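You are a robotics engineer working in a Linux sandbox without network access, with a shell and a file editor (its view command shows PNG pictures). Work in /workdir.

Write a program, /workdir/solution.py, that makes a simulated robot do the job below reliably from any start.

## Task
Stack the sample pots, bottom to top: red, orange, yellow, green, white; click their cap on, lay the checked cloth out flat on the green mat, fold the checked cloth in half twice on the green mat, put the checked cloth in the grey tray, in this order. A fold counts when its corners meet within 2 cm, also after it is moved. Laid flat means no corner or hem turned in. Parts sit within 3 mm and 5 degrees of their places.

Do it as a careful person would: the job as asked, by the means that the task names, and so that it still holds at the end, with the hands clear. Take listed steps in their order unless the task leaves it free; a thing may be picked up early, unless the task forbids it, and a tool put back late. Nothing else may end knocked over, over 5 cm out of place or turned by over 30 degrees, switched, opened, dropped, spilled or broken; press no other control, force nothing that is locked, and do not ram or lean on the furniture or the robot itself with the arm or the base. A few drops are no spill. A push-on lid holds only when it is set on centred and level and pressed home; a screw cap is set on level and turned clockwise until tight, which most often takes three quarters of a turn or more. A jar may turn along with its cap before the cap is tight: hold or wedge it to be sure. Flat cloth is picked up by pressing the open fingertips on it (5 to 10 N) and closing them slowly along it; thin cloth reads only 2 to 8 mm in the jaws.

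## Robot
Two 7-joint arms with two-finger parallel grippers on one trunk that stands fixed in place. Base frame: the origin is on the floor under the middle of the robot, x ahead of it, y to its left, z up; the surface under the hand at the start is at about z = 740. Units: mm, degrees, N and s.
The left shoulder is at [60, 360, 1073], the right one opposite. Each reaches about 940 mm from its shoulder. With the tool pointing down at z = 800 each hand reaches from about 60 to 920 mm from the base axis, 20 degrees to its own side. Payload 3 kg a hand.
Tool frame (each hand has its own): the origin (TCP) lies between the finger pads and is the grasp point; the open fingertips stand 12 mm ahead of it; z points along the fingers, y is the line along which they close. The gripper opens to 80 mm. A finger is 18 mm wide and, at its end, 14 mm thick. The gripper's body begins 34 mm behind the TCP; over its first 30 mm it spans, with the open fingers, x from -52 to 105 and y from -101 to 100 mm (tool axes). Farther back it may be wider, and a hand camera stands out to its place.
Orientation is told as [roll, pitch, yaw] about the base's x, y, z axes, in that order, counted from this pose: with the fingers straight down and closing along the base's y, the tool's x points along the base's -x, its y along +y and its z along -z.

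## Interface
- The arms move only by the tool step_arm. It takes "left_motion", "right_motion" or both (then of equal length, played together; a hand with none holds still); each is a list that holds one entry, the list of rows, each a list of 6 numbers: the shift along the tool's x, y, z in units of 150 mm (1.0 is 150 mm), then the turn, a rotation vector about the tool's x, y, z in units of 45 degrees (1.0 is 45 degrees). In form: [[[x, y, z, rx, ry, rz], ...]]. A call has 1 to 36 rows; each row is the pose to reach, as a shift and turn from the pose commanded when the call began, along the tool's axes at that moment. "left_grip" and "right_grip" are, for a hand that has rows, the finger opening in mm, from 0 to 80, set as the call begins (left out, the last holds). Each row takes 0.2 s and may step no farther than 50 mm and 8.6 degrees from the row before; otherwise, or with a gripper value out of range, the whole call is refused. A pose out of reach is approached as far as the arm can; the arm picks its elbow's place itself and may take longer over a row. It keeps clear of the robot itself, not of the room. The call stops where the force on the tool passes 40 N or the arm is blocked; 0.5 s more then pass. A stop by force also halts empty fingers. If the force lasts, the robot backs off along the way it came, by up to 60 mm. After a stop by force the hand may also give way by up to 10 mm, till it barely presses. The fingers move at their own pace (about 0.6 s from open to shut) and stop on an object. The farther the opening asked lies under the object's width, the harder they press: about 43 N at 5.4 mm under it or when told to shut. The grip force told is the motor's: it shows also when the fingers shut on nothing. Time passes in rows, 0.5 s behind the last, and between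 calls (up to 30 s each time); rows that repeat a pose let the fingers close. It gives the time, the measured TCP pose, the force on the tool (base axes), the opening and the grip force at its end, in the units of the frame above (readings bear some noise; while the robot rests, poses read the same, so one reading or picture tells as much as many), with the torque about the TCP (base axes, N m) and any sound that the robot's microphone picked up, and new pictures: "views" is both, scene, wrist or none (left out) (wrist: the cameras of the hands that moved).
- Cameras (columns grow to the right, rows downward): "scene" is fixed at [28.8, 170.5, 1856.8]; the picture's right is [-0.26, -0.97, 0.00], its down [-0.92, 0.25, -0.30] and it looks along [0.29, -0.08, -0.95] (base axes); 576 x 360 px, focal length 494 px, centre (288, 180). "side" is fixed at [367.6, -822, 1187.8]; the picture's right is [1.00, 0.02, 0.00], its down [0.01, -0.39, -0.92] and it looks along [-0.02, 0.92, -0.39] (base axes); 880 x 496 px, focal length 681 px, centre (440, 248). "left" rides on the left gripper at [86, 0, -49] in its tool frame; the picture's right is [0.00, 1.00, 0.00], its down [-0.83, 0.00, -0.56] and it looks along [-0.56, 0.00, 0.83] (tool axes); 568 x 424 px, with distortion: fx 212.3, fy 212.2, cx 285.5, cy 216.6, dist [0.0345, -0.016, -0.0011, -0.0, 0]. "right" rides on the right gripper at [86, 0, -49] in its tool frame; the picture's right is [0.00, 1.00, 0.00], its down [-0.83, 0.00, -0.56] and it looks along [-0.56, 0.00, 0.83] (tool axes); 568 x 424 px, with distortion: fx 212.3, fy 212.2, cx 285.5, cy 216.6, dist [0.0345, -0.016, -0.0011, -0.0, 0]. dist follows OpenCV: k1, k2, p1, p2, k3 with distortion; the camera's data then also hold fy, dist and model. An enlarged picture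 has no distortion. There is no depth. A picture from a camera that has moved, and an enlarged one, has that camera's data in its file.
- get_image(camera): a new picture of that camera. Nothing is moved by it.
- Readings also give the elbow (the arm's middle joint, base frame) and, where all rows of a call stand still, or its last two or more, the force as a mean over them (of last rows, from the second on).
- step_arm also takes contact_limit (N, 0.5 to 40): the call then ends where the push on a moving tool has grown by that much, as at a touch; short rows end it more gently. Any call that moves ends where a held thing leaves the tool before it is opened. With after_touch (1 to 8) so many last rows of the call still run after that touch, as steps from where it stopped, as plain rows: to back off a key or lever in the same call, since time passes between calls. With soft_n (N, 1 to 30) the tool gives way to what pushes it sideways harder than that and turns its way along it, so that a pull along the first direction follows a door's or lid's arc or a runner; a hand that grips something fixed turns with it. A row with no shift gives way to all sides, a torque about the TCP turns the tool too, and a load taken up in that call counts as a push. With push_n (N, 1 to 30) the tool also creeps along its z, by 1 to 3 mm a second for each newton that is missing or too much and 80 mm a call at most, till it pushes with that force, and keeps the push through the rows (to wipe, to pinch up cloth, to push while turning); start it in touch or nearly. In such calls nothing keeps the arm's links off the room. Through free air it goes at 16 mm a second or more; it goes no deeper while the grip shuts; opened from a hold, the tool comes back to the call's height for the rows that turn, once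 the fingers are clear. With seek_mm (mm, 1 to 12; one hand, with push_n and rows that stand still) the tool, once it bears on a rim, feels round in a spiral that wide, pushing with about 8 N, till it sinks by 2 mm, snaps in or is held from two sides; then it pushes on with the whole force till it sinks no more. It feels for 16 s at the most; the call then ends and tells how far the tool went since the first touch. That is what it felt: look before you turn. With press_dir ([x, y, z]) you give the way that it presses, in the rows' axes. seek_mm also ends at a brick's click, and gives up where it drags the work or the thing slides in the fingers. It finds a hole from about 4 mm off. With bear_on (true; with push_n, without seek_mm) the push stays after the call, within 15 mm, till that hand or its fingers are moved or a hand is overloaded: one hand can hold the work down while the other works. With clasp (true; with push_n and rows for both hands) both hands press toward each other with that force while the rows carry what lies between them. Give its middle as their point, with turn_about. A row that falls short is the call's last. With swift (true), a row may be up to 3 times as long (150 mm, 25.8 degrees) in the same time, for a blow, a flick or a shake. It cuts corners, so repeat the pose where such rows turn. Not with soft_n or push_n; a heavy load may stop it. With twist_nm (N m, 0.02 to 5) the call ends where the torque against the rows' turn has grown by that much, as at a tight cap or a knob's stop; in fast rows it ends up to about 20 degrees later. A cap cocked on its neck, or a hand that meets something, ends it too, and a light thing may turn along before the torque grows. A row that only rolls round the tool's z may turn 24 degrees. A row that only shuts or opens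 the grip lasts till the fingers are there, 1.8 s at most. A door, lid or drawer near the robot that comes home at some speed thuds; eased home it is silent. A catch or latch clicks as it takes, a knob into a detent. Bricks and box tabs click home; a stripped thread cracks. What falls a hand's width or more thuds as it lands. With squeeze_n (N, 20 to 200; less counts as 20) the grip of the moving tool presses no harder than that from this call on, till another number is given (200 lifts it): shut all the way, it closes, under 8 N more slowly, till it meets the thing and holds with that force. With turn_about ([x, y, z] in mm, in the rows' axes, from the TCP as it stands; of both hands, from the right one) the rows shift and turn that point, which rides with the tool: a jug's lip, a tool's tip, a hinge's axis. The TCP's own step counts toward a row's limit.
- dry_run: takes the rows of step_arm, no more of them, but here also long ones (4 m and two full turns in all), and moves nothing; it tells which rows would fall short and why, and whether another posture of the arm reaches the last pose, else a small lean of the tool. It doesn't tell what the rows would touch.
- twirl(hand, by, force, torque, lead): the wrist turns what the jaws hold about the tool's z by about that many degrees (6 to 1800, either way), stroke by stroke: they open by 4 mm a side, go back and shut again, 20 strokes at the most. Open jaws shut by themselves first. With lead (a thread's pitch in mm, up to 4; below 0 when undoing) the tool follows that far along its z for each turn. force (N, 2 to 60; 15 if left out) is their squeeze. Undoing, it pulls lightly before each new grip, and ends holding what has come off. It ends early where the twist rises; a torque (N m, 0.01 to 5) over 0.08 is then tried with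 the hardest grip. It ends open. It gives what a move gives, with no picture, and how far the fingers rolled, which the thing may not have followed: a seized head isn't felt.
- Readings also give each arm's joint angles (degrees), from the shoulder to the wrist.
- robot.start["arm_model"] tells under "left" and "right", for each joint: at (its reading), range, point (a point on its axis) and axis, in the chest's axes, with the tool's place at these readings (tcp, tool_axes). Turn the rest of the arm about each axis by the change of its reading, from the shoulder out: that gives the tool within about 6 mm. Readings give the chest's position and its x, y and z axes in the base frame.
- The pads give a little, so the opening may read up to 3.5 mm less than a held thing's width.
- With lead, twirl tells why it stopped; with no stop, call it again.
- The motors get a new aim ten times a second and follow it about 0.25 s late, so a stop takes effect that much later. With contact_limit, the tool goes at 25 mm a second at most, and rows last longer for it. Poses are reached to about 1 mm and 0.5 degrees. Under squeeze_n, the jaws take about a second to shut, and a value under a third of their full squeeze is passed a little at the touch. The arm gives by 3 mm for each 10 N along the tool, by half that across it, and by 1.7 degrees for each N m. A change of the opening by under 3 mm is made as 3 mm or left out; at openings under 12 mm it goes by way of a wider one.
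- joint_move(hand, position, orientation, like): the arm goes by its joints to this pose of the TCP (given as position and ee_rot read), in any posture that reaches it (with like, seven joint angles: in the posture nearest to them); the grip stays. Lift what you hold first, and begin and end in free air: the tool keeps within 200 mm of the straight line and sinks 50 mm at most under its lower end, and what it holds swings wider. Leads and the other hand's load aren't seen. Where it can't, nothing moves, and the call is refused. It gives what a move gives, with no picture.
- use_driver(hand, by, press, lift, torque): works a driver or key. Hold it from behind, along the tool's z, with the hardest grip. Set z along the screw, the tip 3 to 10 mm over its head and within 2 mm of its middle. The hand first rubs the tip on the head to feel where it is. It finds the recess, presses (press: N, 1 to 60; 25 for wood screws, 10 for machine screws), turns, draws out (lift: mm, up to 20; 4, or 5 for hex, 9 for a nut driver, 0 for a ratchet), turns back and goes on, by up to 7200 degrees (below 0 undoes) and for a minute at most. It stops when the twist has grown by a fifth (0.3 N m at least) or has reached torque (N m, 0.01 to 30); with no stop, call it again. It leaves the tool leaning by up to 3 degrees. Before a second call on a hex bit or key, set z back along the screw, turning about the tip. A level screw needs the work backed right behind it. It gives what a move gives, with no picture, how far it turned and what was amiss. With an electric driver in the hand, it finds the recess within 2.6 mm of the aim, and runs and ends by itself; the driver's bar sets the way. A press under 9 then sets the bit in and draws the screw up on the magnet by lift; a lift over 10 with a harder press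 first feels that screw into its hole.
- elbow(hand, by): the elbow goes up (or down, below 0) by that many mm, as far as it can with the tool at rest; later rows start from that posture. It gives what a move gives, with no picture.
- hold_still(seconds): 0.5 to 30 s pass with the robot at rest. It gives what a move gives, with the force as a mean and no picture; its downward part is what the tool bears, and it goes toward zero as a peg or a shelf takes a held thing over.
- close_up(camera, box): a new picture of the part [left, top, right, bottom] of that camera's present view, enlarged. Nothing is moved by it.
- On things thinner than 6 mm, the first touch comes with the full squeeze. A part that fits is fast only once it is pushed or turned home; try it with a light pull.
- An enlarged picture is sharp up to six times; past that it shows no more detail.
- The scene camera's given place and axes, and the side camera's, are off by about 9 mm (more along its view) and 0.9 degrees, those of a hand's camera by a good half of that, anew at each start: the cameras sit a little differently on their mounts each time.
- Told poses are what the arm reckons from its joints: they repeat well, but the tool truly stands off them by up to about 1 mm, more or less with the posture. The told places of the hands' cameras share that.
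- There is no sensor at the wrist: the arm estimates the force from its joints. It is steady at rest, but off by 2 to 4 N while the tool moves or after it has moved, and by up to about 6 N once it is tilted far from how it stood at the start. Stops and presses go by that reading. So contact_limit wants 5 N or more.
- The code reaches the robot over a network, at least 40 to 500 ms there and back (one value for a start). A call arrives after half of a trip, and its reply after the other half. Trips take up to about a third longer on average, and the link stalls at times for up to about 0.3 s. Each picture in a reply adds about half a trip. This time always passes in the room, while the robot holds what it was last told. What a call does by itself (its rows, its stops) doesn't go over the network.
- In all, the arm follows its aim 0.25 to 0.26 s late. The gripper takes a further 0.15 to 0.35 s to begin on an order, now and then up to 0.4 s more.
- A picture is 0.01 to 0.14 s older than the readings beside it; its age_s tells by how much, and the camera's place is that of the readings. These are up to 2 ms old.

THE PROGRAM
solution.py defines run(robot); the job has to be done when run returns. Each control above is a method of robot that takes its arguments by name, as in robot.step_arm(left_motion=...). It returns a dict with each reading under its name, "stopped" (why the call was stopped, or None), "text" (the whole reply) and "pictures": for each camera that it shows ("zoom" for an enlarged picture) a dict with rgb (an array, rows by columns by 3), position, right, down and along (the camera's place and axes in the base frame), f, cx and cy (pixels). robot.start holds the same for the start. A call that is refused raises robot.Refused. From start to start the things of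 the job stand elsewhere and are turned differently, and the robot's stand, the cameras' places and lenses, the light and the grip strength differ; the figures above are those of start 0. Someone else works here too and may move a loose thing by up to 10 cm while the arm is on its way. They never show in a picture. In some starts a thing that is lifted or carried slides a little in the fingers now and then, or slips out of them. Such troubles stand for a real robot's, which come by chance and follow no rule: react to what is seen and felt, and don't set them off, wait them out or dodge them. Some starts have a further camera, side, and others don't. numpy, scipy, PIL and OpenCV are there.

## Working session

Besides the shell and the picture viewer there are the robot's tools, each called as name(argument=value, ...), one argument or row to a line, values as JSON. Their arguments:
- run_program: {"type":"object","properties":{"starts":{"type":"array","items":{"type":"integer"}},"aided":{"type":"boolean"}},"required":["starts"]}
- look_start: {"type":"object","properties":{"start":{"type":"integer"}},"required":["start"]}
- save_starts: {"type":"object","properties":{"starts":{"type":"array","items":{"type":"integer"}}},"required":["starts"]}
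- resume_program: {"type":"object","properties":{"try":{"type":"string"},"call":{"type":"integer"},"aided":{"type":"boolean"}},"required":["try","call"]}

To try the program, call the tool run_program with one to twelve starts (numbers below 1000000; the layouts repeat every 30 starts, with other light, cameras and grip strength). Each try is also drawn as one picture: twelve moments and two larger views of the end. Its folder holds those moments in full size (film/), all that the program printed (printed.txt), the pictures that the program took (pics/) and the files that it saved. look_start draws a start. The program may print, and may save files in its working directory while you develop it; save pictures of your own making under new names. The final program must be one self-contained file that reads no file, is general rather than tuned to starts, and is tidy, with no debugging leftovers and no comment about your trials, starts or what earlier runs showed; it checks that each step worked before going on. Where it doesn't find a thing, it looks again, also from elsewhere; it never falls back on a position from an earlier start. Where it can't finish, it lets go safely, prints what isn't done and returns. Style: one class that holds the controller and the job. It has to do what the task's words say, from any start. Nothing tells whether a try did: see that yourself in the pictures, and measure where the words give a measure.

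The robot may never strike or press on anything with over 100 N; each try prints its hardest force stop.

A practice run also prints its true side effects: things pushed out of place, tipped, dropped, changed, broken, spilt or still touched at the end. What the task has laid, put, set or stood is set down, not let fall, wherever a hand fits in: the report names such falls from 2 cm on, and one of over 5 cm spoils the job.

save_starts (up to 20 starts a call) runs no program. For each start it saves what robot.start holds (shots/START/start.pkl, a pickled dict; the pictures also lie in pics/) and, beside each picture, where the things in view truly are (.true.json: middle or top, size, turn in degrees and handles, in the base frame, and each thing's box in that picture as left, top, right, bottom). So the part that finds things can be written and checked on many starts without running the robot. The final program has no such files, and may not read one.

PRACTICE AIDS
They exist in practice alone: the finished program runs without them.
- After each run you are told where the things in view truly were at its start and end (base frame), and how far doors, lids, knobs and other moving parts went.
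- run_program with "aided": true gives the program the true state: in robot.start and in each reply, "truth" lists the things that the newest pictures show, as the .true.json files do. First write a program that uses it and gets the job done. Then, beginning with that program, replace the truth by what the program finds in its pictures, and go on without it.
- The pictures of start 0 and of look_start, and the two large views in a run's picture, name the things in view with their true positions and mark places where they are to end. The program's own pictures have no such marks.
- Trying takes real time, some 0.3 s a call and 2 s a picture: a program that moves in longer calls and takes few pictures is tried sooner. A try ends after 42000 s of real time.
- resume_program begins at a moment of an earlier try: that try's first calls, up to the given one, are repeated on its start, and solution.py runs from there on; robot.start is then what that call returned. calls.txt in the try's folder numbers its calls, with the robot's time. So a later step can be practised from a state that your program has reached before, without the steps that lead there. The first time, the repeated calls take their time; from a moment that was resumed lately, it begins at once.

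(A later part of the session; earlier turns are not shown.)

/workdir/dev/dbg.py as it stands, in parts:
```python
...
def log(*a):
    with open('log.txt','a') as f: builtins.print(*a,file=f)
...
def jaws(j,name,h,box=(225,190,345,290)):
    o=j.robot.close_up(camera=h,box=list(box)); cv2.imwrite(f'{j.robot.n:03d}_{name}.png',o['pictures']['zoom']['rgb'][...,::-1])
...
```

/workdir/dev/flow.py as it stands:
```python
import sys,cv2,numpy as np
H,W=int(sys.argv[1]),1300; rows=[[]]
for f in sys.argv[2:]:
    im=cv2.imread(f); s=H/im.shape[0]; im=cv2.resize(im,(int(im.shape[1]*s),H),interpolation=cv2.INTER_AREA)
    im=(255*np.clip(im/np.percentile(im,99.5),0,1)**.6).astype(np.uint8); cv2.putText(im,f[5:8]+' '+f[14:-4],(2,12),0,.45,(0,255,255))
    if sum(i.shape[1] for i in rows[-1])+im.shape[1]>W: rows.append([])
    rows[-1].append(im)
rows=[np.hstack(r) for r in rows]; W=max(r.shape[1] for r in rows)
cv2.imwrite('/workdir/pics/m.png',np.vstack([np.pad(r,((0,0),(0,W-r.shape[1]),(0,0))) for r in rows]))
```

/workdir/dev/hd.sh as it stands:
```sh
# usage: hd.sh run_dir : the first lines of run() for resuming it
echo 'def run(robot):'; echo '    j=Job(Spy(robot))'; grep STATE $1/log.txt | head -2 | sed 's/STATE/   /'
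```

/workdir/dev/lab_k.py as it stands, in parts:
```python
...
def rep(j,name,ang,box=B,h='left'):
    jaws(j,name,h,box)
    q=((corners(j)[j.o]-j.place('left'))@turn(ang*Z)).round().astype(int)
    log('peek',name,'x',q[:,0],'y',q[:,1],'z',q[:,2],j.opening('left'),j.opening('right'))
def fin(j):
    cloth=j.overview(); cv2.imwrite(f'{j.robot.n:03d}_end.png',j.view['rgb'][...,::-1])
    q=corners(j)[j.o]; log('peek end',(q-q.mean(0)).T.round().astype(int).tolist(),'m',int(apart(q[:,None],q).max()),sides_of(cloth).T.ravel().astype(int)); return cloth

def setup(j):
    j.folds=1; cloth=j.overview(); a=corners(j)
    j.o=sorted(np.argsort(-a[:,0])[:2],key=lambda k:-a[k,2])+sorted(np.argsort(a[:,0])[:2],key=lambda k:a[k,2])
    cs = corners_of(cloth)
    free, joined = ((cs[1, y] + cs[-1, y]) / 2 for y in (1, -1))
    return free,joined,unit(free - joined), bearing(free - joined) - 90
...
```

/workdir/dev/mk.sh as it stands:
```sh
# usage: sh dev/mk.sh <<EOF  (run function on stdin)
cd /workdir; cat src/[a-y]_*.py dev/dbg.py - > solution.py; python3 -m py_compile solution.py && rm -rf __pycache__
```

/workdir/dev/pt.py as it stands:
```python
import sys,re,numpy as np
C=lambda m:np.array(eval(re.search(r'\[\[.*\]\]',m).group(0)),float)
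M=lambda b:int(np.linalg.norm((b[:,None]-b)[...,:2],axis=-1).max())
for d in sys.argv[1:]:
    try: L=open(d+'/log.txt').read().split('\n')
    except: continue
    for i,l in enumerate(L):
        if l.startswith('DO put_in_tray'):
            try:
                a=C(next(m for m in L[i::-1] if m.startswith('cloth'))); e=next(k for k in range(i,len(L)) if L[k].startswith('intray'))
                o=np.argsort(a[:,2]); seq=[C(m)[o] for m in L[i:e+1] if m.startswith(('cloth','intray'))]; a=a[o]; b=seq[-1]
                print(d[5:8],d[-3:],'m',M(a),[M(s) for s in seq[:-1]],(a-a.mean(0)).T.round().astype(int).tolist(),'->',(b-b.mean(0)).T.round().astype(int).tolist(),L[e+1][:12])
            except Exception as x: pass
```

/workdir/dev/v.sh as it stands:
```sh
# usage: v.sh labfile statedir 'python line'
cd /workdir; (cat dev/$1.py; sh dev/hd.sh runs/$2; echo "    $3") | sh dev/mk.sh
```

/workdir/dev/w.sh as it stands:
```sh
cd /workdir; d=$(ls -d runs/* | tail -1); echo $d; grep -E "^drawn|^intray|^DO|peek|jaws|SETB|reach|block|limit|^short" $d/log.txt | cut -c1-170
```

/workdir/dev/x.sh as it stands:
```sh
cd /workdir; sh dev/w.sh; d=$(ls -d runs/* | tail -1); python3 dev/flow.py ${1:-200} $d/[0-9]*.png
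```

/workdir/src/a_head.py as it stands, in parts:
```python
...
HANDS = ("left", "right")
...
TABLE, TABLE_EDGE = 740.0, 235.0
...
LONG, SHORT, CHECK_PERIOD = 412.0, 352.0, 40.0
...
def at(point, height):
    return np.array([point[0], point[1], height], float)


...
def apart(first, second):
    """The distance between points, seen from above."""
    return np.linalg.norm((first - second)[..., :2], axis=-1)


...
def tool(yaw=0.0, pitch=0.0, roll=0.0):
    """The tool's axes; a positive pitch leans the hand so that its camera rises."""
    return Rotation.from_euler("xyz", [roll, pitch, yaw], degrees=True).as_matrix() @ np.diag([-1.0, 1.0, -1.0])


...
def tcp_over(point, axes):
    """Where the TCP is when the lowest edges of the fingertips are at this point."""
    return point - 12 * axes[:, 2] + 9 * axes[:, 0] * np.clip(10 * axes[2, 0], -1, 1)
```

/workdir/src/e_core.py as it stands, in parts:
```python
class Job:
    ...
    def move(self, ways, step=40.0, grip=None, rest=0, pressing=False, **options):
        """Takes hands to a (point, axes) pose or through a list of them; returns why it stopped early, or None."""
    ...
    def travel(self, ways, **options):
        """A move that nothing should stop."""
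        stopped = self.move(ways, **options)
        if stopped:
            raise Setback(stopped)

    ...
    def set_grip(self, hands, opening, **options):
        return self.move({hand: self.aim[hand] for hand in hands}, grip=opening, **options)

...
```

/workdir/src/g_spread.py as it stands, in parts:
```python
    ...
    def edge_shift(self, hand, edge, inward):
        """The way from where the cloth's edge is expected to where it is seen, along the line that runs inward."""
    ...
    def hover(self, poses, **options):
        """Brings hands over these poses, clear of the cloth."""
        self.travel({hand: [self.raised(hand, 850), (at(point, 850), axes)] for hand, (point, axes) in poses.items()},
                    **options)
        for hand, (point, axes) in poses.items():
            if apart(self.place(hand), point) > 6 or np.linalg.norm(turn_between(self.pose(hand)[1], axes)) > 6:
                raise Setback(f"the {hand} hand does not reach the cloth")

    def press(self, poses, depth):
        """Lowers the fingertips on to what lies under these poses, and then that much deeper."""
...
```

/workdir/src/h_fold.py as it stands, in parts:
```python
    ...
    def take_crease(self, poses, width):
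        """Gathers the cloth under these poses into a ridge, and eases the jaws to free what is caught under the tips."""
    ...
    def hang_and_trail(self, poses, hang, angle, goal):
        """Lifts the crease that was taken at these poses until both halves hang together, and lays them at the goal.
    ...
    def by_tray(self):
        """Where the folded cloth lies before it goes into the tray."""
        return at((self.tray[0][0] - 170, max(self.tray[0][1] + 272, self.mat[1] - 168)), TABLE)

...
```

View /workdir/pics/m.png

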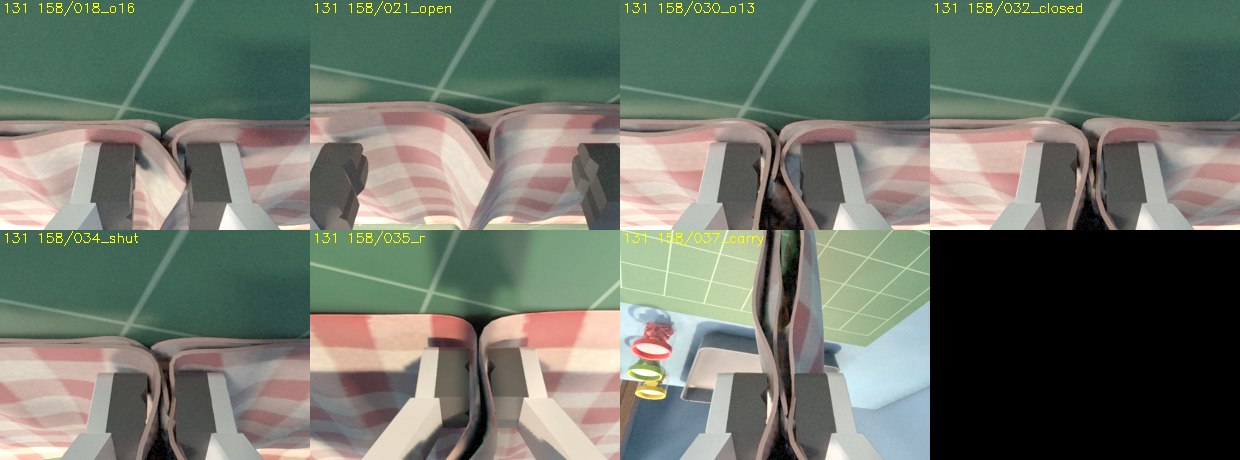

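```bash
cd /workdir; python3 dev/ev.py runs/062_* runs/064_* | cut -c1-420; sed -n 1,75p src_064/h_fold.py
```

```text
062_start123 
062_start124 
062_start125 
062_start126 
062_start128 #29carry_part:LEFT #29! stopped in row 8 (right hand): the held th #40survey:OOR #40! not all loose pots were found #43release_part:OOR #52survey:OOR #52! not all loose pots were found #55release_part:OOR #64survey:OOR #64! not all loose pots were found #67release_part:OOR #76survey:OOR #76! not all loose pots were found #79release_part:OOR #88survey:OOR #88! not all loose pots were found #91release_part
062_start129 
062_start130 #27! the red part is not in the jaws #37take_part:LEFT #37! stopped in row 4 (right hand): the held th
062_start131 
062_start132 
062_start133 
062_start134 
062_start135 
064_start125 |#129 (18) fl take_two_corners#135 (41) (33) (35) sp410 (37) fl sp463 (57) fl take_two_corners#209 (39) (38) sp442 (61) dr (60) fl take_two_corners#269 (43) sp483 (47) fl sp364 (79) lay#331 sp369 (98) s s (98) s s (99) flip#383 sp369 (99) s (99) dr (99) fold_lengthwise#425 (51 m6,18) dr (50 m6,18) s s (50 m7,17) sf17 (50 m7,17) fl take_two_corners#478 (34) sp454 (66) lay#519 sp368 (90) lay#550 sp369 (98)
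064_start126 #23! the red part is not where it was |#135 (18) fl take_two_corners#141 (40) (59) (49) sp363 (74) fl sp441 (44) fl sp369 (51) fl take_two_corners#249 (35) sp462 (57) fl sp437 (45) fl take_two_corners#313 (36) (30) (42) (31) sp405 (46) fl sp268 (75) fl sp396 (56) lay#415 sp369 (99) s s (99) s (99) flip#463 sp369 (97) s s (99) s (99) flip#513 sp369 (99) s (99) dr (98) fold_lengthwise#555 (51 m12,20) dr (5
064_start129 #28take_part:LEFT #28! stopped in row 4 (right hand): the held th #54carry_part:LEFT #54! stopped in row 14 (right hand): the held t #66take_part:LEFT #66! stopped in row 4 (right hand): the held th |#163 (19) fl take_two_corners#169 (42) sp484 (41) fl sp378 (78) dr (80) dr (80) lay#252 sp370 (99) s s s s (100) s s s (100) flip#317 sp368 (100) dr (100) fold_lengthwise#352 (50 m8,13) dr (50 m9,12) s s (50
064_start130 #112take_part:OOR #117! the cap part did not sink into its seat |#150 (19) fl take_two_corners#156 (35) (48) (54) sp480 (63) fl sp419 (66) lay#231 sp370 (100) s (100) s (100) flip#276 sp370 (100) s (100) dr (98) fold_lengthwise#318 (51 m8,11) dr (50 m8,12) s s (51 m10,12) sf8 sf10 fold_across#363 (50 m7,10) fl take_two_corners#393 (31) (37) sp392 (24) fl sp392 (34) fl sp455 (25) fl take_two_corners#487 (
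064_start131 |#128 (18) fl take_two_corners#134 (46) sp481 (53) fl sp385 (86) lay#196 sp369 (100) s (100) s (100) flip#240 sp369 (88) lay#271 sp368 (99) fold_lengthwise#297 (50 m11,18) dr (49 m10,18) s s (49 m10,18) sf4 sf3 fold_across#343 (49 m10,31) dr (49 m10,25) s s (49 m10,19) sf4 sf4 fold_across#386 (49 m10,17) dr (50 m10,19) s s (50 m10,18) sf4 sf3 fold_across#430 (49 m11,18) dr (50 m12,19) s s (50 m12,18) sf4
064_start132 #56! the yellow part is not where it was |#135 (18) fl take_two_corners#141 (24) (26) (30) sp402 (52) fl sp345 (64) fl sp481 (43) fl sp305 (51) fl take_two_corners#271 (56) (40) sp481 (46) fl sp313 (72) fl sp480 (44) fl sp374 (65) fl take_two_corners#384 (41) (47) (53) sp333 (69) fl sp449 (42) fl sp342 (48) fl take_two_corners#479 (36) (31) sp480 (59) fl sp319 (87) fl sp366 (78) fl sp350 (70) fl take_two
064_start133 |#129 (24) fl take_two_corners#135 #143gather:F60 #145gather:F49 (51) sp480 (52) fl sp382 (90) fl sp301 (82) fl sp360 (52) fl take_two_corners#241 (56) sp480 (53) fl sp379 (88) lay#305 sp369 (98) s s (98) s (98) flip#355 sp369 (100) s s (100) dr (100) fold_lengthwise#402 (51 m2,23) s s (51 m2,20) sf6 sf8 fold_across#440 #464! the cloth's edge is not where it was (28 m30) fl take_two_corners#476 (39) sp44
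064_start134 |#129 (19) fl take_two_corners#135 (42) sp482 (47) fl sp381 (82) dr (85) lay#207 sp369 (95) lay#238 sp368 (97) fl take_two_corners#269 (47) (41) (59) sp481 (51) fl sp380 (94) lay#345 sp368 (98) s (98) s (100) flip#389 sp368 (99) dr (97) fold_lengthwise#424 (51 m8,15) dr (50 m8,15) s s (50 m7,13) sf8 sf7 fold_across#469 (50 m13,17) s s (50 m13,19) sf8 sf15 (50 m13,19) fl take_two_corners#513 (34) sp373 (4
064_start135 |#130 (18) fl take_two_corners#136 (41) sp479 (61) fl sp331 (88) fl sp386 (81) fl sp340 (76) fl take_two_corners#244 (45) sp478 (53) fl sp340 (80) fl sp306 (67) fl take_two_corners#330 (54) sp388 (92) lay#371 sp368 (99) fold_lengthwise#398 (50 m7,13) s s (50 m6,13) sf6 sf2 fold_across#437 (49 m10,13) fl take_two_corners#467 (30) (39) sp388 (30 m23,44) fl sp440 (53) fl sp436 (31) fl take_two_corners#560 (
064_start136 |#129 (19) fl take_two_corners#135 (39) sp480 (52) fl sp373 (73) lay#199 sp369 (99) s (99) s (99) flip#244 sp367 (100) s (100) dr (98) fold_lengthwise#287 (52 m10,14) s s (52 m10,14) sf8 sf7 fold_across#325 #349! the cloth's edge is not where it was (28 m33) fl take_two_corners#360 (36) sp382 (44) fl sp424 (63) dr (57) fl take_two_corners#436 (42) (40) sp482 (51) fl sp382 (88) lay#506 sp370 (99) s (99) f
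064_start137 #62carry_part:LEFT #62! stopped in row 5 (right hand): the held th #89take_part:LEFT #89! stopped in row 4 (right hand): the held th #100carry_part:LEFT #100! stopped in row 4 (right hand): the held th #115! the green part did not sink into its seat #135! the green part did not sink into its seat #155! the green part did not sink into its seat #175! the green part did not sink into its seat #196! the gre
064_start138 #79carry_part:LEFT #79! stopped in row 11 (right hand): the held t #90survey:OOR #90! not all loose pots were found #93release_part:OOR #102survey:OOR #102! not all loose pots were found #105release_part:OOR #115survey:OOR #115! not all loose pots were found #118release_part:OOR #127survey:OOR #127! not all loose pots were found #130release_part:OOR #139survey:OOR #139! not all loose pots were found #142
    # Folding and putting away

    def turn_over(self, goals, way, hold, flap, height):
        """Carries the held flaps in an arch along this way towards their (point, outward) goals on the opposite edge.

        Returns the goals as they are seen from close by.
        """
        ways = {}
        for hand, (end, end_axes) in self.short_of(goals, hold, flap, height).items():
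            start, axes = self.place(hand), self.aim[hand][1]
            crown = (start + end) / 2 + 0.43 * apart(start, end) * Z
            ways[hand] = [(start + 20 * way + 40 * Z, axes), (crown, axes @ turn(turn_between(axes, end_axes) / 2)),
                          (end - 50 * way + 50 * Z, end_axes)]
        self.carry(ways, step=22)
        return {hand: (point + self.edge_shift(hand, point - 35 * (outward - (outward @ way) * way), -way), outward)
                for hand, (point, outward) in goals.items()}

    def fold_lengthwise(self, cloth):
        self.phases = {signs: check_phases(self.view, *corner_frame(cloth, *signs)) for signs in corners_of(cloth)}
        left, right = (corners_of(cloth)[-1, y] for y in (1, -1))
        way = np.cross(Z, unit(left - right))
        goals = hem_corners((left + right) / 2 + 3 * Y, way, min(apart(left, right), LONG) - 3)
        self.pinch(far_tips(cloth), LAYING)
        self.unroll(self.turn_over(goals, way, LAYING, BITE - 3, 5), LAYING, BITE - 3, 5)
        self.folds, self.thin_pinches = 1, 0

    def fold_across(self, cloth):
        """Takes both layers by their right end, and draws them on until the top layer's checks are in their place."""
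        corners = corners_of(cloth)
        edge, goal = (corners[-1, y] + 85 * unit(corners[1, y] - corners[-1, y]) for y in (-1, 1))
        way = unit(goal - edge)
        self.pinch({"left": (edge, way)}, UPRIGHT, 44, roll=4, creep=0.55)
        if self.opening("left") < 4.3 and self.thin_pinches < 3:
            self.thin_pinches += 1
            return self.unroll({"left": (edge, -way)}, UPRIGHT, 40, 8)
        goals = self.turn_over({"left": (goal - 7 * X, way)}, way, UPRIGHT, 35, 10)
        goal, sides, flap = goals["left"][0], np.array([np.cross(way, Z), -way]), 55
        self.travel({"right": (goal + [50, -370, 300], tool(0, 20))})
        for _ in range(4):
            self.carry(self.short_of(goals, UPRIGHT, flap, 10), step=12)
            by_bend = 33 - 2 * self.edge_shift("right", goal - 220 * way, way) @ way
            phases = check_phases(self.picture("right"), goal + [-78, 2 * CHECK_PERIOD] @ sides + 10 * Z, sides)
            missing = check_shift(phases, self.phases[-1, -1], by_bend)[1]
            flap -= np.clip(missing, 0, flap - 14)
            if missing < 4:
                break
        self.unroll(goals, UPRIGHT, flap, 10)
        self.folds = 2

    def corners_meet(self, cloth, slack):
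        """Whether the corners of the top layer are as good as at those of the folded cloth's outline."""
        origins = {(-1, 1): (1, 1), (-1, -1): (1, -1)} if self.folds == 1 else {(-1, 1): (-1, -1)}
        frames = {origin: corner_frame(cloth, *signs) for signs, origin in origins.items()}
        return all(shortfall(self.view, corner + 6 * self.folds * Z, sides, self.phases[origin]) < slack
                   for origin, (corner, sides) in frames.items())

    def put_in_tray(self, cloth):
        """Takes the cloth where both folds meet, so that no layer can slide, and trails it over the rim."""
        self.park("left")
        self.locate_tray()
        corners = corners_of(cloth)
        inward = unit(corners[-1, 1] - corners[1, -1])
        self.pinch({"right": (corners[1, -1], inward)}, LAYING, 60, roll=2.5, creep=0.6)
        middle, angle, _ = self.tray
        end = at(middle - 70 * heading(angle + 131), TABLE + TRAY_FLOOR + 20)

        def over_tray(*stations):
            return [(end + before * heading(angle + 134) + height * Z, tool(angle + 42)) for before, height in stations]

        lift = [self.shifted("right", 15 * inward + 50 * Z), self.shifted("right", 80 * Z)]
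        self.carry({"right": lift + over_tray((220, 72))}, step=15)
        self.overview()
        self.carry({"right": over_tray((100, 72), (45, 50), (0, 0))}, step=8)
        self.set_grip(["right"], 16)
        self.move({"right": over_tray((0, 10), (-26, 12), (-26, 0), (-26, 0), (-20, 120))}, step=6, grip=16)
```

```bash
cd /workdir; python3 dev/f5.py runs/113_* runs/121_* | cut -c1-200; python3 dev/pt.py runs/113_* runs/121_* | cut -c1-200
```

```text
113 182 [210 209 359 359] top759 r3.7g31 r3.7g32 r7.4g0 r3.7g31 1/3 4/5 10/10 18/14 l5.1g31 [211 212 184 182][[4,-4,-6,4],[3,3,2,-9],[-7,-5,-4,15]]top763
113 186 [209 208 363 356] top753 r4.4g20 r4.4g20 r8.6g0 r4.7g14 6/3 8/7 12/11 l7.8g7 [211 213 186 182][[2,-6,2,4],[0,-2,0,4],[-6,-4,2,8]]top757
113 188 [210 208 359 359] top753 r3.5g32 r3.5g32 r7.4g1 r3.9g28 6/4 8/5 10/8 11/10 l10.5g29 [207 430 171 397][[35,-42,-44,52],[74,-86,-76,88],[-6,0,2,3]]top773
113 188 [210 208 356 361] top759 r5.5g8 r4.3g20 r3.5g32 r7.4g0 r3.9g29 9/7 13/10 l4.7g32 
113 189 [210 210 358 359] top759 r4.2g22 r4.2g22 r8.3g0 r4.4g17 7/4 10/6 14/11 l4.8g21 [212 210 187 182][[-1,-2,-5,9],[6,4,4,-14],[-10,-7,0,17]]top768
113 192 [212 210 363 349] top757 r8.8g33 r8.5g33 r8.8g30 4/4 6/6 8/9 10/12 l4.6g5 [209 224 198 181][[-9,7,-6,8],[-3,-2,-7,12],[-7,-7,3,11]]top765
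113 193 [209 209 360 360] top753 r5.8g6 r4.2g21 r3.5g34 r7.2g0 r3.7g31 7/4 10/5 11/8 13/10 l4.5g34 [209 214 181 182][[-2,-4,-2,8],[-1,-4,4,0],[-6,-6,2,11]]top758
113 194 [206 212 357 360] top765 r5.3g4 r3.9g21 r3.5g36 r6.9g0 r3.5g35 9/5 13/8 l6.4g7 [210 211 184 182][[-1,-4,-2,8],[2,4,-4,-2],[-9,-3,-1,13]]top763
121 196 [210 210 360 360] top755 r3.8g33 r3.5g33 r7.5g1 r3.8g30 6/4 8/5 10/8 11/9 12/11 l4.6g4 [207 238 206 183][[6,-22,-6,20],[11,-14,-8,11],[-2,-2,-2,8]]top760
121 197 [208 211 367 364] top755 r5.0g6 r4.8g6 r3.4g34 7/4 12/7 16/12 l9.1g34 [212 218 204 180][[-23,10,-2,15],[-14,6,-1,10],[-2,-2,-2,5]]top758
121 199 [210 215 362 358] top759 r11.3g1 r3.2g40 r3.2g40 r6.4g1 r3.5g40 10/6 12/8 l10.4g35 [211 309 175 321][[-28,22,49,-42],[-42,54,66,-78],[-4,-4,-1,9]]top772
121 199 [208 211 365 365] top753 r5.2g9 r4.9g8 r8.7g2 r4.1g28 9/3 10/-3 11/-10 11/-11 12/-12 11/-11 12/-12 12/-12 12/-11 13/-11 FAIL
121 210 [209 210 367 355] top763 r11.2g2 r3.4g40 r3.4g40 r7.1g1 r3.6g37 11/2 13/-1 14/7 l0.0g31 6/8 1/9 3/10 4/10 5/11 8/11 5/12 FAIL
121 211 [211 209 357 361] top758 r3.9g28 r3.6g28 r3.9g25 4/3 7/5 8/8 11/11 l2.7g28 12/-9 16/-7 18/-5 19/-3 21/-2 26/0 l4.2g28 [210 245 216 181][[5,-11,-25,32],[12,-7,-15,9],[-4,-4,3,5]]top762
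121 213 [213 210 363 347] top755 r3.5g27 r3.5g27 r7.0g1 r3.5g25 5/1 5/1 5/2 5/2 6/2 6/3 6/3 6/3 6/3 6/3 FAIL
121 214 [211 210 362 359] top752 r5.4g8 r5.3g7 r3.7g26 1/8 3/10 6/14 l6.1g24 [211 211 187 182][[-7,6,0,1],[-2,2,-1,2],[-6,-6,4,8]]top756
121 215 [210 210 365 358] top752 r5.3g5 r4.9g5 r4.1g19 2/5 3/7 5/10 5/13 6/18 l11.1g22 [212 215 191 181][[3,-10,2,4],[-3,-4,2,6],[-5,-3,1,8]]top758
121 217 [211 213 368 365] top755 r3.7g4 r2.2g39 r2.2g37 7/3 11/6 15/8 l10.2g37 [212 383 227 377][[36,-49,-44,56],[72,-56,-94,78],[-6,-4,2,6]]top773
121 218 [211 210 362 361] top754 r5.1g8 r4.7g7 r3.5g25 5/5 8/9 12/13 l4.7g8 [211 215 190 184][[4,-4,-4,4],[3,3,-3,-2],[-4,-1,0,6]]top760
121 218 [211 209 360 364] top755 r4.3g21 r3.5g35 r3.5g33 4/8 9/12 l4.7g4 [213 217 201 184][[11,-10,-8,8],[4,-2,-7,6],[-4,-3,3,4]]top763
121 221 [212 210 362 360] top754 r4.8g9 r4.8g10 r3.9g24 8/3 11/4 11/6 12/6 15/10 l3.6g38 [209 221 200 187][[8,-8,-14,13],[7,-2,-5,-1],[-6,0,1,4]]top769
113 182 m 10 [10, 20] [[4, -4, -4, 4], [3, 2, 1, -6], [-6, -4, -3, 14]] -> [[2, -4, -5, 8], [8, 5, -2, -12], [-7, -4, -4, 14]] shortfall 12
113 186 m 10 [10, 11] [[2, -6, 1, 2], [0, -4, 0, 4], [-5, -4, 1, 7]] -> [[0, -6, 0, 5], [4, -4, 0, 0], [-3, -4, 0, 6]] shortfall 14
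113 189 m 14 [14, 29] [[0, -2, -4, 5], [5, 3, 2, -9], [-8, -7, -1, 17]] -> [[-3, -3, -4, 10], [10, 5, 0, -16], [-10, -5, -1, 16]] shortfall 15
113 193 m 11 [12, 12] [[-1, -3, -2, 6], [-1, -5, 3, 2], [-5, -5, 1, 8]] -> [[-3, -3, -2, 9], [2, 0, 0, -2], [-2, -4, 2, 3]] shortfall 12
113 194 m 9 [10, 13] [[0, -2, -4, 6], [1, 3, -4, 0], [-5, -4, -2, 11]] -> [[-2, -2, -4, 8], [6, 0, -4, -2], [-7, -2, -2, 10]] shortfall 12
121 214 m 13 [13, 22] [[-7, 6, 0, 0], [-2, 2, -2, 2], [-5, -5, 3, 7]] -> [[-7, 6, 0, 1], [5, 9, -2, -13], [-4, -4, 4, 4]] shortfall 23
121 215 m 16 [17, 13] [[4, -9, 3, 3], [-4, -4, 2, 6], [-4, -2, 0, 8]] -> [[-2, -6, 2, 6], [6, -5, 0, 0], [-7, 3, -1, 6]] shortfall 20
121 218 m 10 [12, 14] [[5, -3, -4, 3], [2, 2, -4, -1], [-3, -1, 0, 5]] -> [[3, -4, -5, 5], [7, 4, -5, -6], [-4, 0, 0, 5]] shortfall 16
```

```bash
cd /workdir; python3 - <<'E'
s=open('dev/lab_k.py').read()
a=s.index("def low")
t='''
def two(j,strokes=((50,16),(62,14)),li=8,lp=-12,up=8,O=26,H=22,back=0):
    free,joined,across,angle=setup(j)
    A=tool(angle-90,lp)
    j.hover({'left':(tcp_over(free,A),A)},grip=50,squeeze_n=200)
    free=free+j.edge_shift('left',free,-across)
    grips = {"left": (free - li * across, A), "right": (joined + 11 * across, tool(angle + 90, -7))}
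    poses = {hand: (tcp_over(*grip), grip[1]) for hand, grip in grips.items()}
    U=lambda h:{k:(p+h*Z,a) for k,(p,a) in poses.items()}
    j.hover(poses,grip=strokes[0][0],squeeze_n=200); P=j.press(poses,3)
    for n,(W,E) in enumerate(strokes):
        if n: j.move(U(up)); j.set_grip(HANDS,W); j.move(P,step=2,pressing=True)
        for k,l in enumerate(np.linspace(W,E,8)[1:]): j.move(P,grip=l,pressing=True)
        rep(j,f'o{l:.0f}',angle)
    if back:
        for l in np.linspace(E,back,5)[1:]: j.move(P,grip=l,pressing=True)
        rep(j,'back',angle)
    j.move(U(up)); j.set_grip(HANDS,O); j.move(U(H),step=4); rep(j,'high',angle)
    j.set_grip(HANDS,14,rest=2); j.set_grip(HANDS,0,rest=3)
    log('jaws g',j.state['left_gripper_force'],j.state['right_gripper_force'])
    rep(j,'shut',angle); jaws(j,'r','right',B)
    j.hang_and_trail(poses,SHORT/2-20,angle,at((490,max(j.by_tray[1],150)+30),TABLE)); return fin(j)
'''
open('dev/lab_k.py','w').write(s[:a]+t)
E
sh dev/v.sh lab_k 081_start158 'two(j)'
```

```text
(no output)
```

resume_program(
  try="081_start158",
  call=160,
  aided=true,
)

```text
start 158: the program ran to its end; ended at 405 s after 48 calls; force stops 0; side effects: none; picture: runs/132_start158/film.png
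truly, at the start (base frame, mm): red sample pot middle [397.0, 17.0, 760.0], turned -23.0 degrees; orange sample pot middle [322.0, -185.0, 760.0], turned -80.0 degrees; yellow sample pot middle [404.0, -174.0, 760.0], turned 61.0 degrees; green sample pot middle [391.0, -77.0, 760.0], turned -114.0 degrees; white sample pot middle [302.0, 39.0, 760.0], turned -103.0 degrees; black pot cap middle [299.0, -55.0, 748.0], turned -153.0 degrees; checked cloth middle [486.0, 278.0, 764.0], its own corners [[459.0, 250.0, 741.0], [525.0, 181.0, 741.0], [432.0, 258.0, 772.0], [423.0, 429.0, 741.0]], 17% lying open; green mat top [498.0, 345.0, 740.0], turned -90.0 degrees; grey tray top [573.0, -95.0, 744.0], turned -90.0 degrees; grey tray middle [573.0, -95.0, 755.0], turned -90.0 degrees
truly, at the end (base frame, mm): red sample pot middle [398.0, 15.0, 760.0], turned -24.0 degrees; orange sample pot middle [322.0, -185.0, 760.0], turned -80.0 degrees; yellow sample pot middle [404.0, -174.0, 760.0], turned 61.0 degrees; green sample pot middle [391.0, -77.0, 760.0], turned -114.0 degrees; white sample pot middle [302.0, 33.0, 760.0], turned -100.0 degrees; black pot cap middle [299.0, -55.0, 748.0], turned -153.0 degrees; checked cloth middle [421.0, 210.0, 744.0], its own corners [[331.0, 307.0, 751.0], [336.0, 302.0, 747.0], [344.0, 300.0, 741.0], [352.0, 314.0, 755.0]], 27% lying open; green mat top [498.0, 345.0, 740.0], turned -90.0 degrees; grey tray top [573.0, -95.0, 744.0], turned -90.0 degrees; grey tray middle [573.0, -95.0, 755.0], turned -90.0 degrees
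```

```bash
cd /workdir; sh dev/w.sh; sh dev/v.sh lab_k 081_start158 'two(j,back=50,O=34,H=6)'
```

```text
runs/132_start158
peek o16 x [ 157  157 -158 -153] y [3 6 9 5] z [ -4 -15 -12  -5] 15.8 14.1
peek o14 x [ 134  135 -137 -132] y [ 5  8 11  6] z [ -3 -15 -12  -5] 14.5 14.3
peek high x [ 129  130 -140 -131] y [ 9 12 10  8] z [-24 -35 -33 -24] 26.2 26.4
jaws g 36.8 37.0
peek shut x [ 129  130 -142 -134] y [ 9 12 11  9] z [-23 -35 -33 -24] 4.1 8.8
jaws 4.1 8.8
peek end [[3, -5, -10, 11], [-6, -4, 1, 8], [-8, -2, 2, 6]] m 22 [210 225 188 190]
```

resume_program(
  try="081_start158",
  call=160,
  aided=true,
)

```text
start 158: the program ran to its end; ended at 411 s after 53 calls; force stops 0; side effects: none; picture: runs/133_start158/film.png
truly, at the start (base frame, mm): red sample pot middle [397.0, 17.0, 760.0], turned -23.0 degrees; orange sample pot middle [322.0, -185.0, 760.0], turned -80.0 degrees; yellow sample pot middle [404.0, -174.0, 760.0], turned 61.0 degrees; green sample pot middle [391.0, -77.0, 760.0], turned -114.0 degrees; white sample pot middle [302.0, 39.0, 760.0], turned -103.0 degrees; black pot cap middle [299.0, -55.0, 748.0], turned -153.0 degrees; checked cloth middle [486.0, 278.0, 764.0], its own corners [[459.0, 250.0, 741.0], [525.0, 181.0, 741.0], [432.0, 258.0, 772.0], [423.0, 429.0, 741.0]], 17% lying open; green mat top [498.0, 345.0, 740.0], turned -90.0 degrees; grey tray top [573.0, -95.0, 744.0], turned -90.0 degrees; grey tray middle [573.0, -95.0, 755.0], turned -90.0 degrees
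truly, at the end (base frame, mm): red sample pot middle [398.0, 15.0, 760.0], turned -24.0 degrees; orange sample pot middle [322.0, -185.0, 760.0], turned -80.0 degrees; yellow sample pot middle [404.0, -174.0, 760.0], turned 61.0 degrees; green sample pot middle [391.0, -77.0, 760.0], turned -114.0 degrees; white sample pot middle [302.0, 33.0, 760.0], turned -100.0 degrees; black pot cap middle [299.0, -55.0, 748.0], turned -153.0 degrees; checked cloth middle [421.0, 208.0, 744.0], its own corners [[330.0, 302.0, 748.0], [327.0, 292.0, 748.0], [347.0, 307.0, 741.0], [352.0, 309.0, 755.0]], 27% lying open; green mat top [498.0, 345.0, 740.0], turned -90.0 degrees; grey tray top [573.0, -95.0, 744.0], turned -90.0 degrees; grey tray middle [573.0, -95.0, 755.0], turned -90.0 degrees
```

```bash
cd /workdir; sh dev/w.sh; python3 dev/flow.py 185 runs/13[23]_start158/0*.png
```

```text
runs/133_start158
peek o16 x [ 158  159 -159 -154] y [6 8 8 5] z [ -4 -15 -12  -5] 15.6 15.6
peek o14 x [ 142  145 -141 -134] y [3 4 7 4] z [ -6 -16 -13  -6] 11.7 13.9
peek back x [ 162  165 -159 -153] y [0 0 7 3] z [ -6 -17 -14  -7] 49.6 50.0
peek high x [ 162  165 -159 -154] y [0 1 8 4] z [ -8 -19 -16  -9] 33.7 34.0
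jaws g 14.3 7.4
peek shut x [ 143  159 -156 -143] y [ 5 -2  4  4] z [-11 -19 -16  -8] 3.1 6.0
jaws 3.1 6.0
peek end [[8, -12, -9, 13], [4, -10, 0, 6], [-7, 0, 0, 7]] m 30 [211 220 187 191]
```

View /workdir/pics/m.png

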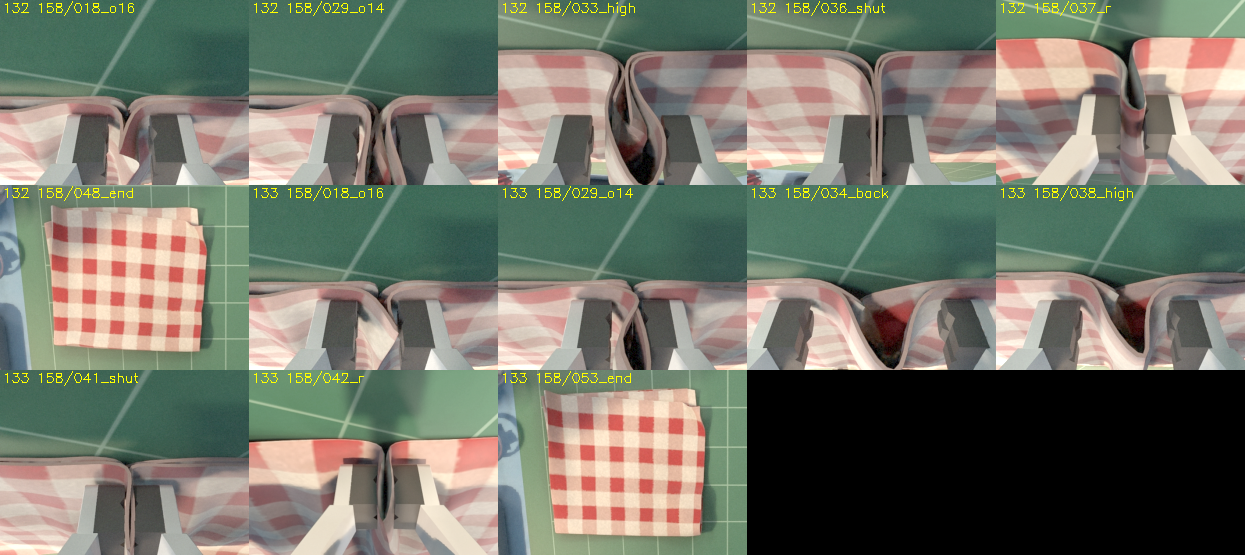

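```bash
cd /workdir; python3 dev/f1.py runs/113_* runs/096_* | cut -c1-150; diff src_113/g_spread.py src/g_spread.py | grep '^[<>]' | cut -c1-150 | head -60
```

```text
order: far-left near-left (top half), far-right near-right (bottom half); end = top minus bottom (along, across) far; near
113 182 shear 9 z [ 3 18  2  8] L [205 193 206 205] 2.3 2.3 [21 17 18 19] end [-2 -3] [-12   6]
113 184 shear 19 z [ 2  8 15 12] L [209 203 200 199] 2.8 2.5 [20 20 27 25] end [ 0 12] [ 5 14]
113 186 shear -13 z [ 1  6  4 14] L [207 200 202 201] 2.6 2.6 [20 30 23 27] end [-3 -4] [ 4 -2]
113 188 shear 1 z [ 6  6  8 10] L [204 206 209 201] 2.3 2.3 [19 18 21 15] end [-5 -1] [-5  1]
113 188 shear 14 z [ 3 13  8  7] L [204 201 205 196] 2.3 2.3 [20 20 21 11] end [-2  0] [-11  11]
113 189 shear 14 z [ 1 17  3  7] L [206 193 202 199] 2.3 2.7 [17 34 17 23] end [-2  2] [-15   9]
113 190 shear -14 z [ 1  6  1 17] L [207 201 205 198] 2.2 2.5 [21 14 19 18] end [-2 -2] [ 0 -1]
113 192 shear -8 z [6 8 8 8] L [202 201 204 200] 2.4 2.4 [20 16 19 21] end [-5 -5] [ 0 -8]
113 193 shear 1 z [7 7 1 2] L [203 205 203 199] 2.4 2.4 [19 16 18 16] end [-3  1] [-6  3]
113 194 shear 5 z [ 5 11  9  5] L [203 200 200 198] 2.3 2.8 [11 18 28 24] end [ 34 -12] [ 5 -9]
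113 194 shear 9 z [ 7  9  6 11] L [204 199 204 199] 2.8 2.3 [37 12 37 13] end [4 1] [-6  8]
096 161 shear -4 z [ 7  1  1 19] LIFT_AT 15 L [212 189 202 194] 2.2 2.7 [19 16 14 26] end [-3 -9] [-12  -7]
096 163 shear -17 z [ 1  9  1 20] LIFT_AT 15 L [204 202 206 188] 2.3 11.3 [21 15 17 21] end [-5  6] [15  9]
096 164 shear -1 z [ 1  6 10 16] LIFT_AT 19 L [203 201 206 200] 2.5 2.3 [18 17 18 16] end [-4 -2] [-6  2]
096 166 shear -3 z [9 6 1 1] LIFT_AT 23 L [205 203 204 200] 2.5 2.5 [22 14 28 11] end [ 15 -18] [ -2 -13]
096 167 shear -10 z [1 1 2 2] LIFT_AT 23 L [203 209 211 200] 2.2 2.3 [12 19 17 16] end [-3 -9] [-3 -3]
096 167 shear 9 z [ 3 18 12 11] LIFT_AT 19 L [206 199 202 200] 2.7 2.4 [30 15 36 11] end [-3  2] [-8 11]
096 180 shear -10 z [ 1  7  1 11] LIFT_AT 19 L [204 207 205 195] 2.3 2.3 [17 12 14 30] end [-7 11] [37 19]
096 181 shear -18 z [10  1  1  6] LIFT_AT 19 L [201 210 209 194] 2.4 2.4 [18 16 18 14] end [-6 -9] [ 2 -6]
096 183 shear 13 z [ 4  1 18 20] LIFT_AT 19 L [211 192 198 191] 3.2 2.5 [17 12 19 10] end [ 31 -18] [-10  -5]
096 183 shear -2 z [ 3  1  5 16] LIFT_AT 15 L [202 204 206 197] 2.8 2.5 [36 12 32 14] 
>     def grips_weakly(self, hand):
>         return self.state[hand + "_gripper_force"] < 12
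> 
>     def regrip(self, hand):
>         self.set_grip([hand], self.opening(hand) + 4, squeeze_n=200, pressing=True)
>         self.set_grip([hand], 0, rest=3, pressing=True)
> 
<         for _ in range(3):
<             if any(self.state[hand + "_gripper_force"] < 14 for hand in ways):
<                 self.set_grip(ways, 0, squeeze_n=20, pressing=True)
>             self.set_grip(edges, 0, squeeze_n=20, pressing=True)
>             for hand in filter(self.grips_weakly, edges):
>                 self.regrip(hand)
>     def uncurl(self, tip, outward):
>         """Bends back a corner that curls up from a pinch, by gathering it into a low ridge and spreading that again."""
>         axes = jaws_along("left", tip, outward, {"left": (0, 0)})[0]
> 
>         def pose(inset, height):
>             return tcp_over(tip - inset * outward + height * Z, axes), axes
> 
>         self.hover({"left": pose(100, 0)}, grip=32, squeeze_n=200)
>         self.travel({"left": pose(100, 16)}, step=25)
>         self.travel({"left": [pose(95, 6), pose(24, 6), pose(24, PAT)]}, step=7)
>         self.move({"left": pose(24, -5)}, step=0.7, contact_limit=5, pressing=True)
>         height = self.place("left")[2] - pose(24, 0)[0][2] - np.interp(apart(tip, SHOULDER["left"]), [270, 400], [0.3, 1.5])
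>         for opening in (26, 20, 13, 32):
>             self.move({"left": pose(40 - opening / 2, height)}, grip=opening, pressing=True)
>         self.travel({"left": self.raised("left", 850)})
> 
<         """Ways for both hands, this far apart across the mat, through (x, height, lean of the fingers) stations."""
>         """Ways for both hands, this far apart across the mat, through (x, height, lean of the fingers) stations.
> 
>         An arm is slow when it is stretched out, so the right hand leans over where the lane is far to the left.
>         """
>         axes = {**axes, "right": pointed(axes["right"], Y, np.degrees(max(0, self.lane - 275) / WRIST))}
<         self.smoothings = 0
>         self.smoothings, cloth = 0, self.overview()
>         if cloth is not None and lies_across(cloth):
>             for side in (1, -1):
>                 self.uncurl(*near_tip(cloth, side))
```

```bash
cd /workdir; cat >> dev/lab_k.py <<'E'
def tent(j,pin=True,ang=25,extra=4,li=33,H=6,lp=-12,rl=-22,WR=46):
    free,joined,across,angle=setup(j)
    A=tool(angle-90,lp); R=tool(angle+90,-7)
    L=lambda i,h:(tcp_over(free-i*across+h*Z,A),A)
    rp=tcp_over(joined+11*across,R)
    j.hover({'left':L(-30,0)},grip=0,squeeze_n=200)
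    j.take_crease({'right':(rp,R)},WR); jaws(j,'r','right',B)
    if pin: j.press({'left':L(4,0)},0.7)
    else: j.travel({'left':L(4,40)})
    rep(j,'pin',angle)
    r=apart(free,joined)-15
    T=lambda a,e:rp+(r-(r+e)*np.cos(np.radians(a)))*across+(r+e)*np.sin(np.radians(a))*Z+20*np.sin(np.radians(a))*across
    j.travel({'right':[(T(ang*s,extra*s),tool(angle+90,-7+(rl+7)*s)) for s in (.25,.5,.75,1)]},step=8); rep(j,'taut',angle); log('peek F',j.state['right_force'],j.state['left_force'])
    j.travel({'left':L(4,25)},step=8); j.set_grip(['left'],50); rep(j,'free',angle)
    j.travel({'left':[L(li,20),L(li,H)]},step=8); rep(j,'over',angle)
    for o in (30,14,0): j.set_grip(['left'],o,rest=3)
    rep(j,'shut',angle); log('jaws g',j.state['left_gripper_force'],j.state['right_gripper_force'])
    poses={'left':L(li,0),'right':(rp,R)}
    j.hang_and_trail(poses,SHORT/2-20,angle,at((490,max(j.by_tray[1],150)+30),TABLE)); return fin(j)
E
sh dev/v.sh lab_k 081_start158 'tent(j)'
```

```text
(no output)
```

resume_program(
  try="081_start158",
  call=160,
  aided=true,
)

```text
start 158: the program crashed; ended at 379 s after 36 calls; force stops 0; side effects: checked cloth is still touched; picture: runs/134_start158/film.png
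truly, at the start (base frame, mm): red sample pot middle [397.0, 17.0, 760.0], turned -23.0 degrees; orange sample pot middle [322.0, -185.0, 760.0], turned -80.0 degrees; yellow sample pot middle [404.0, -174.0, 760.0], turned 61.0 degrees; green sample pot middle [391.0, -77.0, 760.0], turned -114.0 degrees; white sample pot middle [302.0, 39.0, 760.0], turned -103.0 degrees; black pot cap middle [299.0, -55.0, 748.0], turned -153.0 degrees; checked cloth middle [486.0, 278.0, 764.0], its own corners [[459.0, 250.0, 741.0], [525.0, 181.0, 741.0], [432.0, 258.0, 772.0], [423.0, 429.0, 741.0]], 17% lying open; green mat top [498.0, 345.0, 740.0], turned -90.0 degrees; grey tray top [573.0, -95.0, 744.0], turned -90.0 degrees; grey tray middle [573.0, -95.0, 755.0], turned -90.0 degrees
truly, at the end (base frame, mm): red sample pot middle [398.0, 15.0, 760.0], turned -24.0 degrees; orange sample pot middle [322.0, -185.0, 760.0], turned -80.0 degrees; yellow sample pot middle [404.0, -174.0, 760.0], turned 61.0 degrees; green sample pot middle [391.0, -77.0, 760.0], turned -114.0 degrees; white sample pot middle [302.0, 33.0, 760.0], turned -100.0 degrees; black pot cap middle [299.0, -55.0, 748.0], turned -153.0 degrees; checked cloth middle [513.0, 189.0, 821.0], its own corners [[401.0, 172.0, 741.0], [587.0, 246.0, 741.0], [585.0, 242.0, 746.0], [400.0, 174.0, 742.0]], 13% lying open; green mat top [498.0, 345.0, 740.0], turned -90.0 degrees; grey tray top [573.0, -95.0, 744.0], turned -90.0 degrees; grey tray middle [573.0, -95.0, 755.0], turned -90.0 degrees
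Traceback (most recent call last):
  File "solution.py", line 1533, in run
    tent(j)
    ~~~~^^^
  File "solution.py", line 1528, in tent
    j.hang_and_trail(poses,SHORT/2-20,angle,at((490,max(j.by_tray[1],150)+30),TABLE)); return fin(j)
    ~~~~~~~~~~~~~~~~^^^^^^^^^^^^^^^^^^^^^^^^^^^^^^^^^^^^^^^^^^^^^^^^^^^^^^^^^^^^^^^^^
  File "solution.py", line 1425, in w
    r=f(self,*a,**k)
  File "solution.py", line 1212, in hang_and_trail
    self.carry({hand: (point + (hang + 30) * Z, axes) for hand, (point, axes) in poses.items()}, step=20)
    ~~~~~~~~~~^^^^^^^^^^^^^^^^^^^^^^^^^^^^^^^^^^^^^^^^^^^^^^^^^^^^^^^^^^^^^^^^^^^^^^^^^^^^^^^^^^^^^^^^^^^
  File "solution.py", line 1425, in w
    r=f(self,*a,**k)
  File "solution.py", line 915, in carry
    raise Setback("the cloth slipped out of a hand")
<run_path>.Setback: the cloth slipped out of a hand
```

```bash
cd /workdir; sh dev/x.sh 230; grep -i -E "meet|reach" runs/134*/log.txt | cut -c1-400
```

```text
runs/134_start158
peek pin x [ 173  174 -176 -171] y [-13 -10 -11 -14] z [ -4 -15 -12  -5] 0.0 3.6
peek taut x [ 166  168 -169 -164] y [-43 -41 -38 -40] z [ -4 -15 -12  -5] 0.0 3.6
peek F [1.3, 4.3, -1.2] [1.2, -0.4, 3.3]
peek free x [ 165  167 -169 -164] y [-45 -43 -39 -41] z [-26 -37 -34 -27] 49.6 3.4
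peek over x [ 164  166 -169 -164] y [-16 -14 -10 -12] z [ -7 -18 -15  -8] 49.6 3.4
peek shut x [ 164  167 -169 -164] y [-17 -14 -10 -12] z [ -7 -18 -15  -8] 0.0 3.4
jaws g 28.1 34.4
jaws 0.0 3.4
SETBACK the cloth slipped out of a hand
```

View /workdir/pics/m.png

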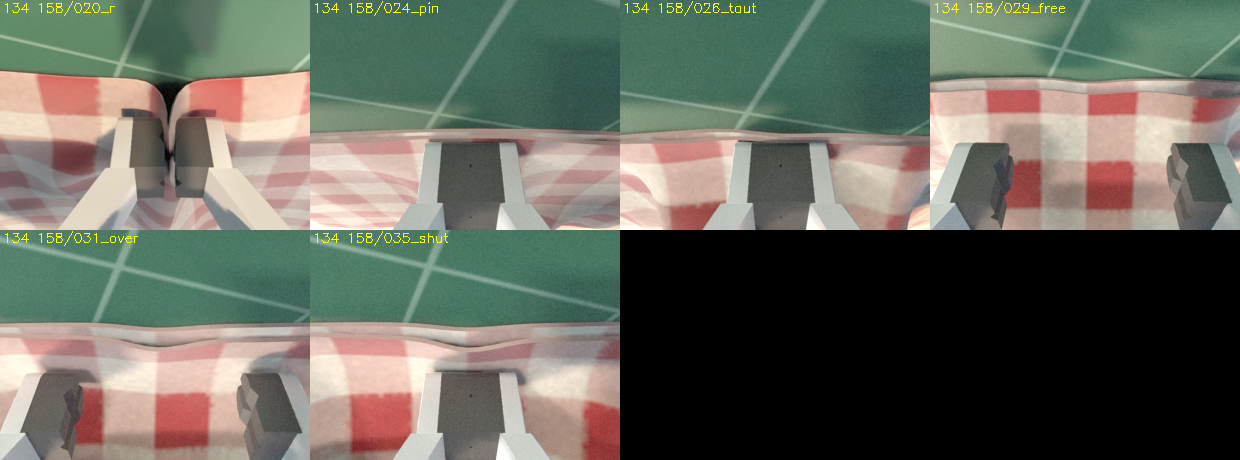

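```bash
cd /workdir; cat >> dev/lab_k.py <<'E'
def see(j,WL=50,li=6,lp=-12):
    free,joined,across,angle=setup(j)
    A=tool(angle-90,lp); L=lambda i,h:{'left':(tcp_over(free-i*across+h*Z,A),A)}
    j.hover(L(li,0),grip=WL,squeeze_n=200); P=j.press(L(li,0),3)
    for n,E in enumerate((34,30,24)):
        if n: j.travel(L(li,10),grip=WL); j.move(P,step=2,pressing=True)
        for l in np.linspace(WL,E,5)[1:]: j.move(P,left_grip=l,pressing=True)
        rep(j,'o',angle); j.move(L(li,9)); j.set_grip(['left'],WL+10); rep(j,'open',angle)
        j.travel(L(-70,9),step=15); rep(j,'low',angle,(235,305,335,380))
        j.travel({'left':[L(-70,70)['left'],L(80,70)['left']]}); rep(j,'top',angle,(235,50,335,125))
E
sh dev/v.sh lab_k 081_start158 'see(j)'
```

```text
(no output)
```

resume_program(
  try="081_start158",
  call=160,
  aided=true,
)

```text
start 158: the program ran to its end; ended at 375 s after 47 calls; force stops 0; side effects: none; picture: runs/135_start158/film.png
truly, at the start (base frame, mm): red sample pot middle [397.0, 17.0, 760.0], turned -23.0 degrees; orange sample pot middle [322.0, -185.0, 760.0], turned -80.0 degrees; yellow sample pot middle [404.0, -174.0, 760.0], turned 61.0 degrees; green sample pot middle [391.0, -77.0, 760.0], turned -114.0 degrees; white sample pot middle [302.0, 39.0, 760.0], turned -103.0 degrees; black pot cap middle [299.0, -55.0, 748.0], turned -153.0 degrees; checked cloth middle [486.0, 278.0, 764.0], its own corners [[459.0, 250.0, 741.0], [525.0, 181.0, 741.0], [432.0, 258.0, 772.0], [423.0, 429.0, 741.0]], 17% lying open; green mat top [498.0, 345.0, 740.0], turned -90.0 degrees; grey tray top [573.0, -95.0, 744.0], turned -90.0 degrees; grey tray middle [573.0, -95.0, 755.0], turned -90.0 degrees
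truly, at the end (base frame, mm): red sample pot middle [398.0, 15.0, 760.0], turned -24.0 degrees; orange sample pot middle [322.0, -185.0, 760.0], turned -80.0 degrees; yellow sample pot middle [404.0, -174.0, 760.0], turned 61.0 degrees; green sample pot middle [391.0, -77.0, 760.0], turned -114.0 degrees; white sample pot middle [302.0, 33.0, 760.0], turned -100.0 degrees; black pot cap middle [299.0, -55.0, 748.0], turned -153.0 degrees; checked cloth middle [491.0, 258.0, 743.0], its own corners [[314.0, 307.0, 744.0], [595.0, 407.0, 741.0], [595.0, 405.0, 752.0], [320.0, 305.0, 751.0]], 47% lying open; green mat top [498.0, 345.0, 740.0], turned -90.0 degrees; grey tray top [573.0, -95.0, 744.0], turned -90.0 degrees; grey tray middle [573.0, -95.0, 755.0], turned -90.0 degrees
```

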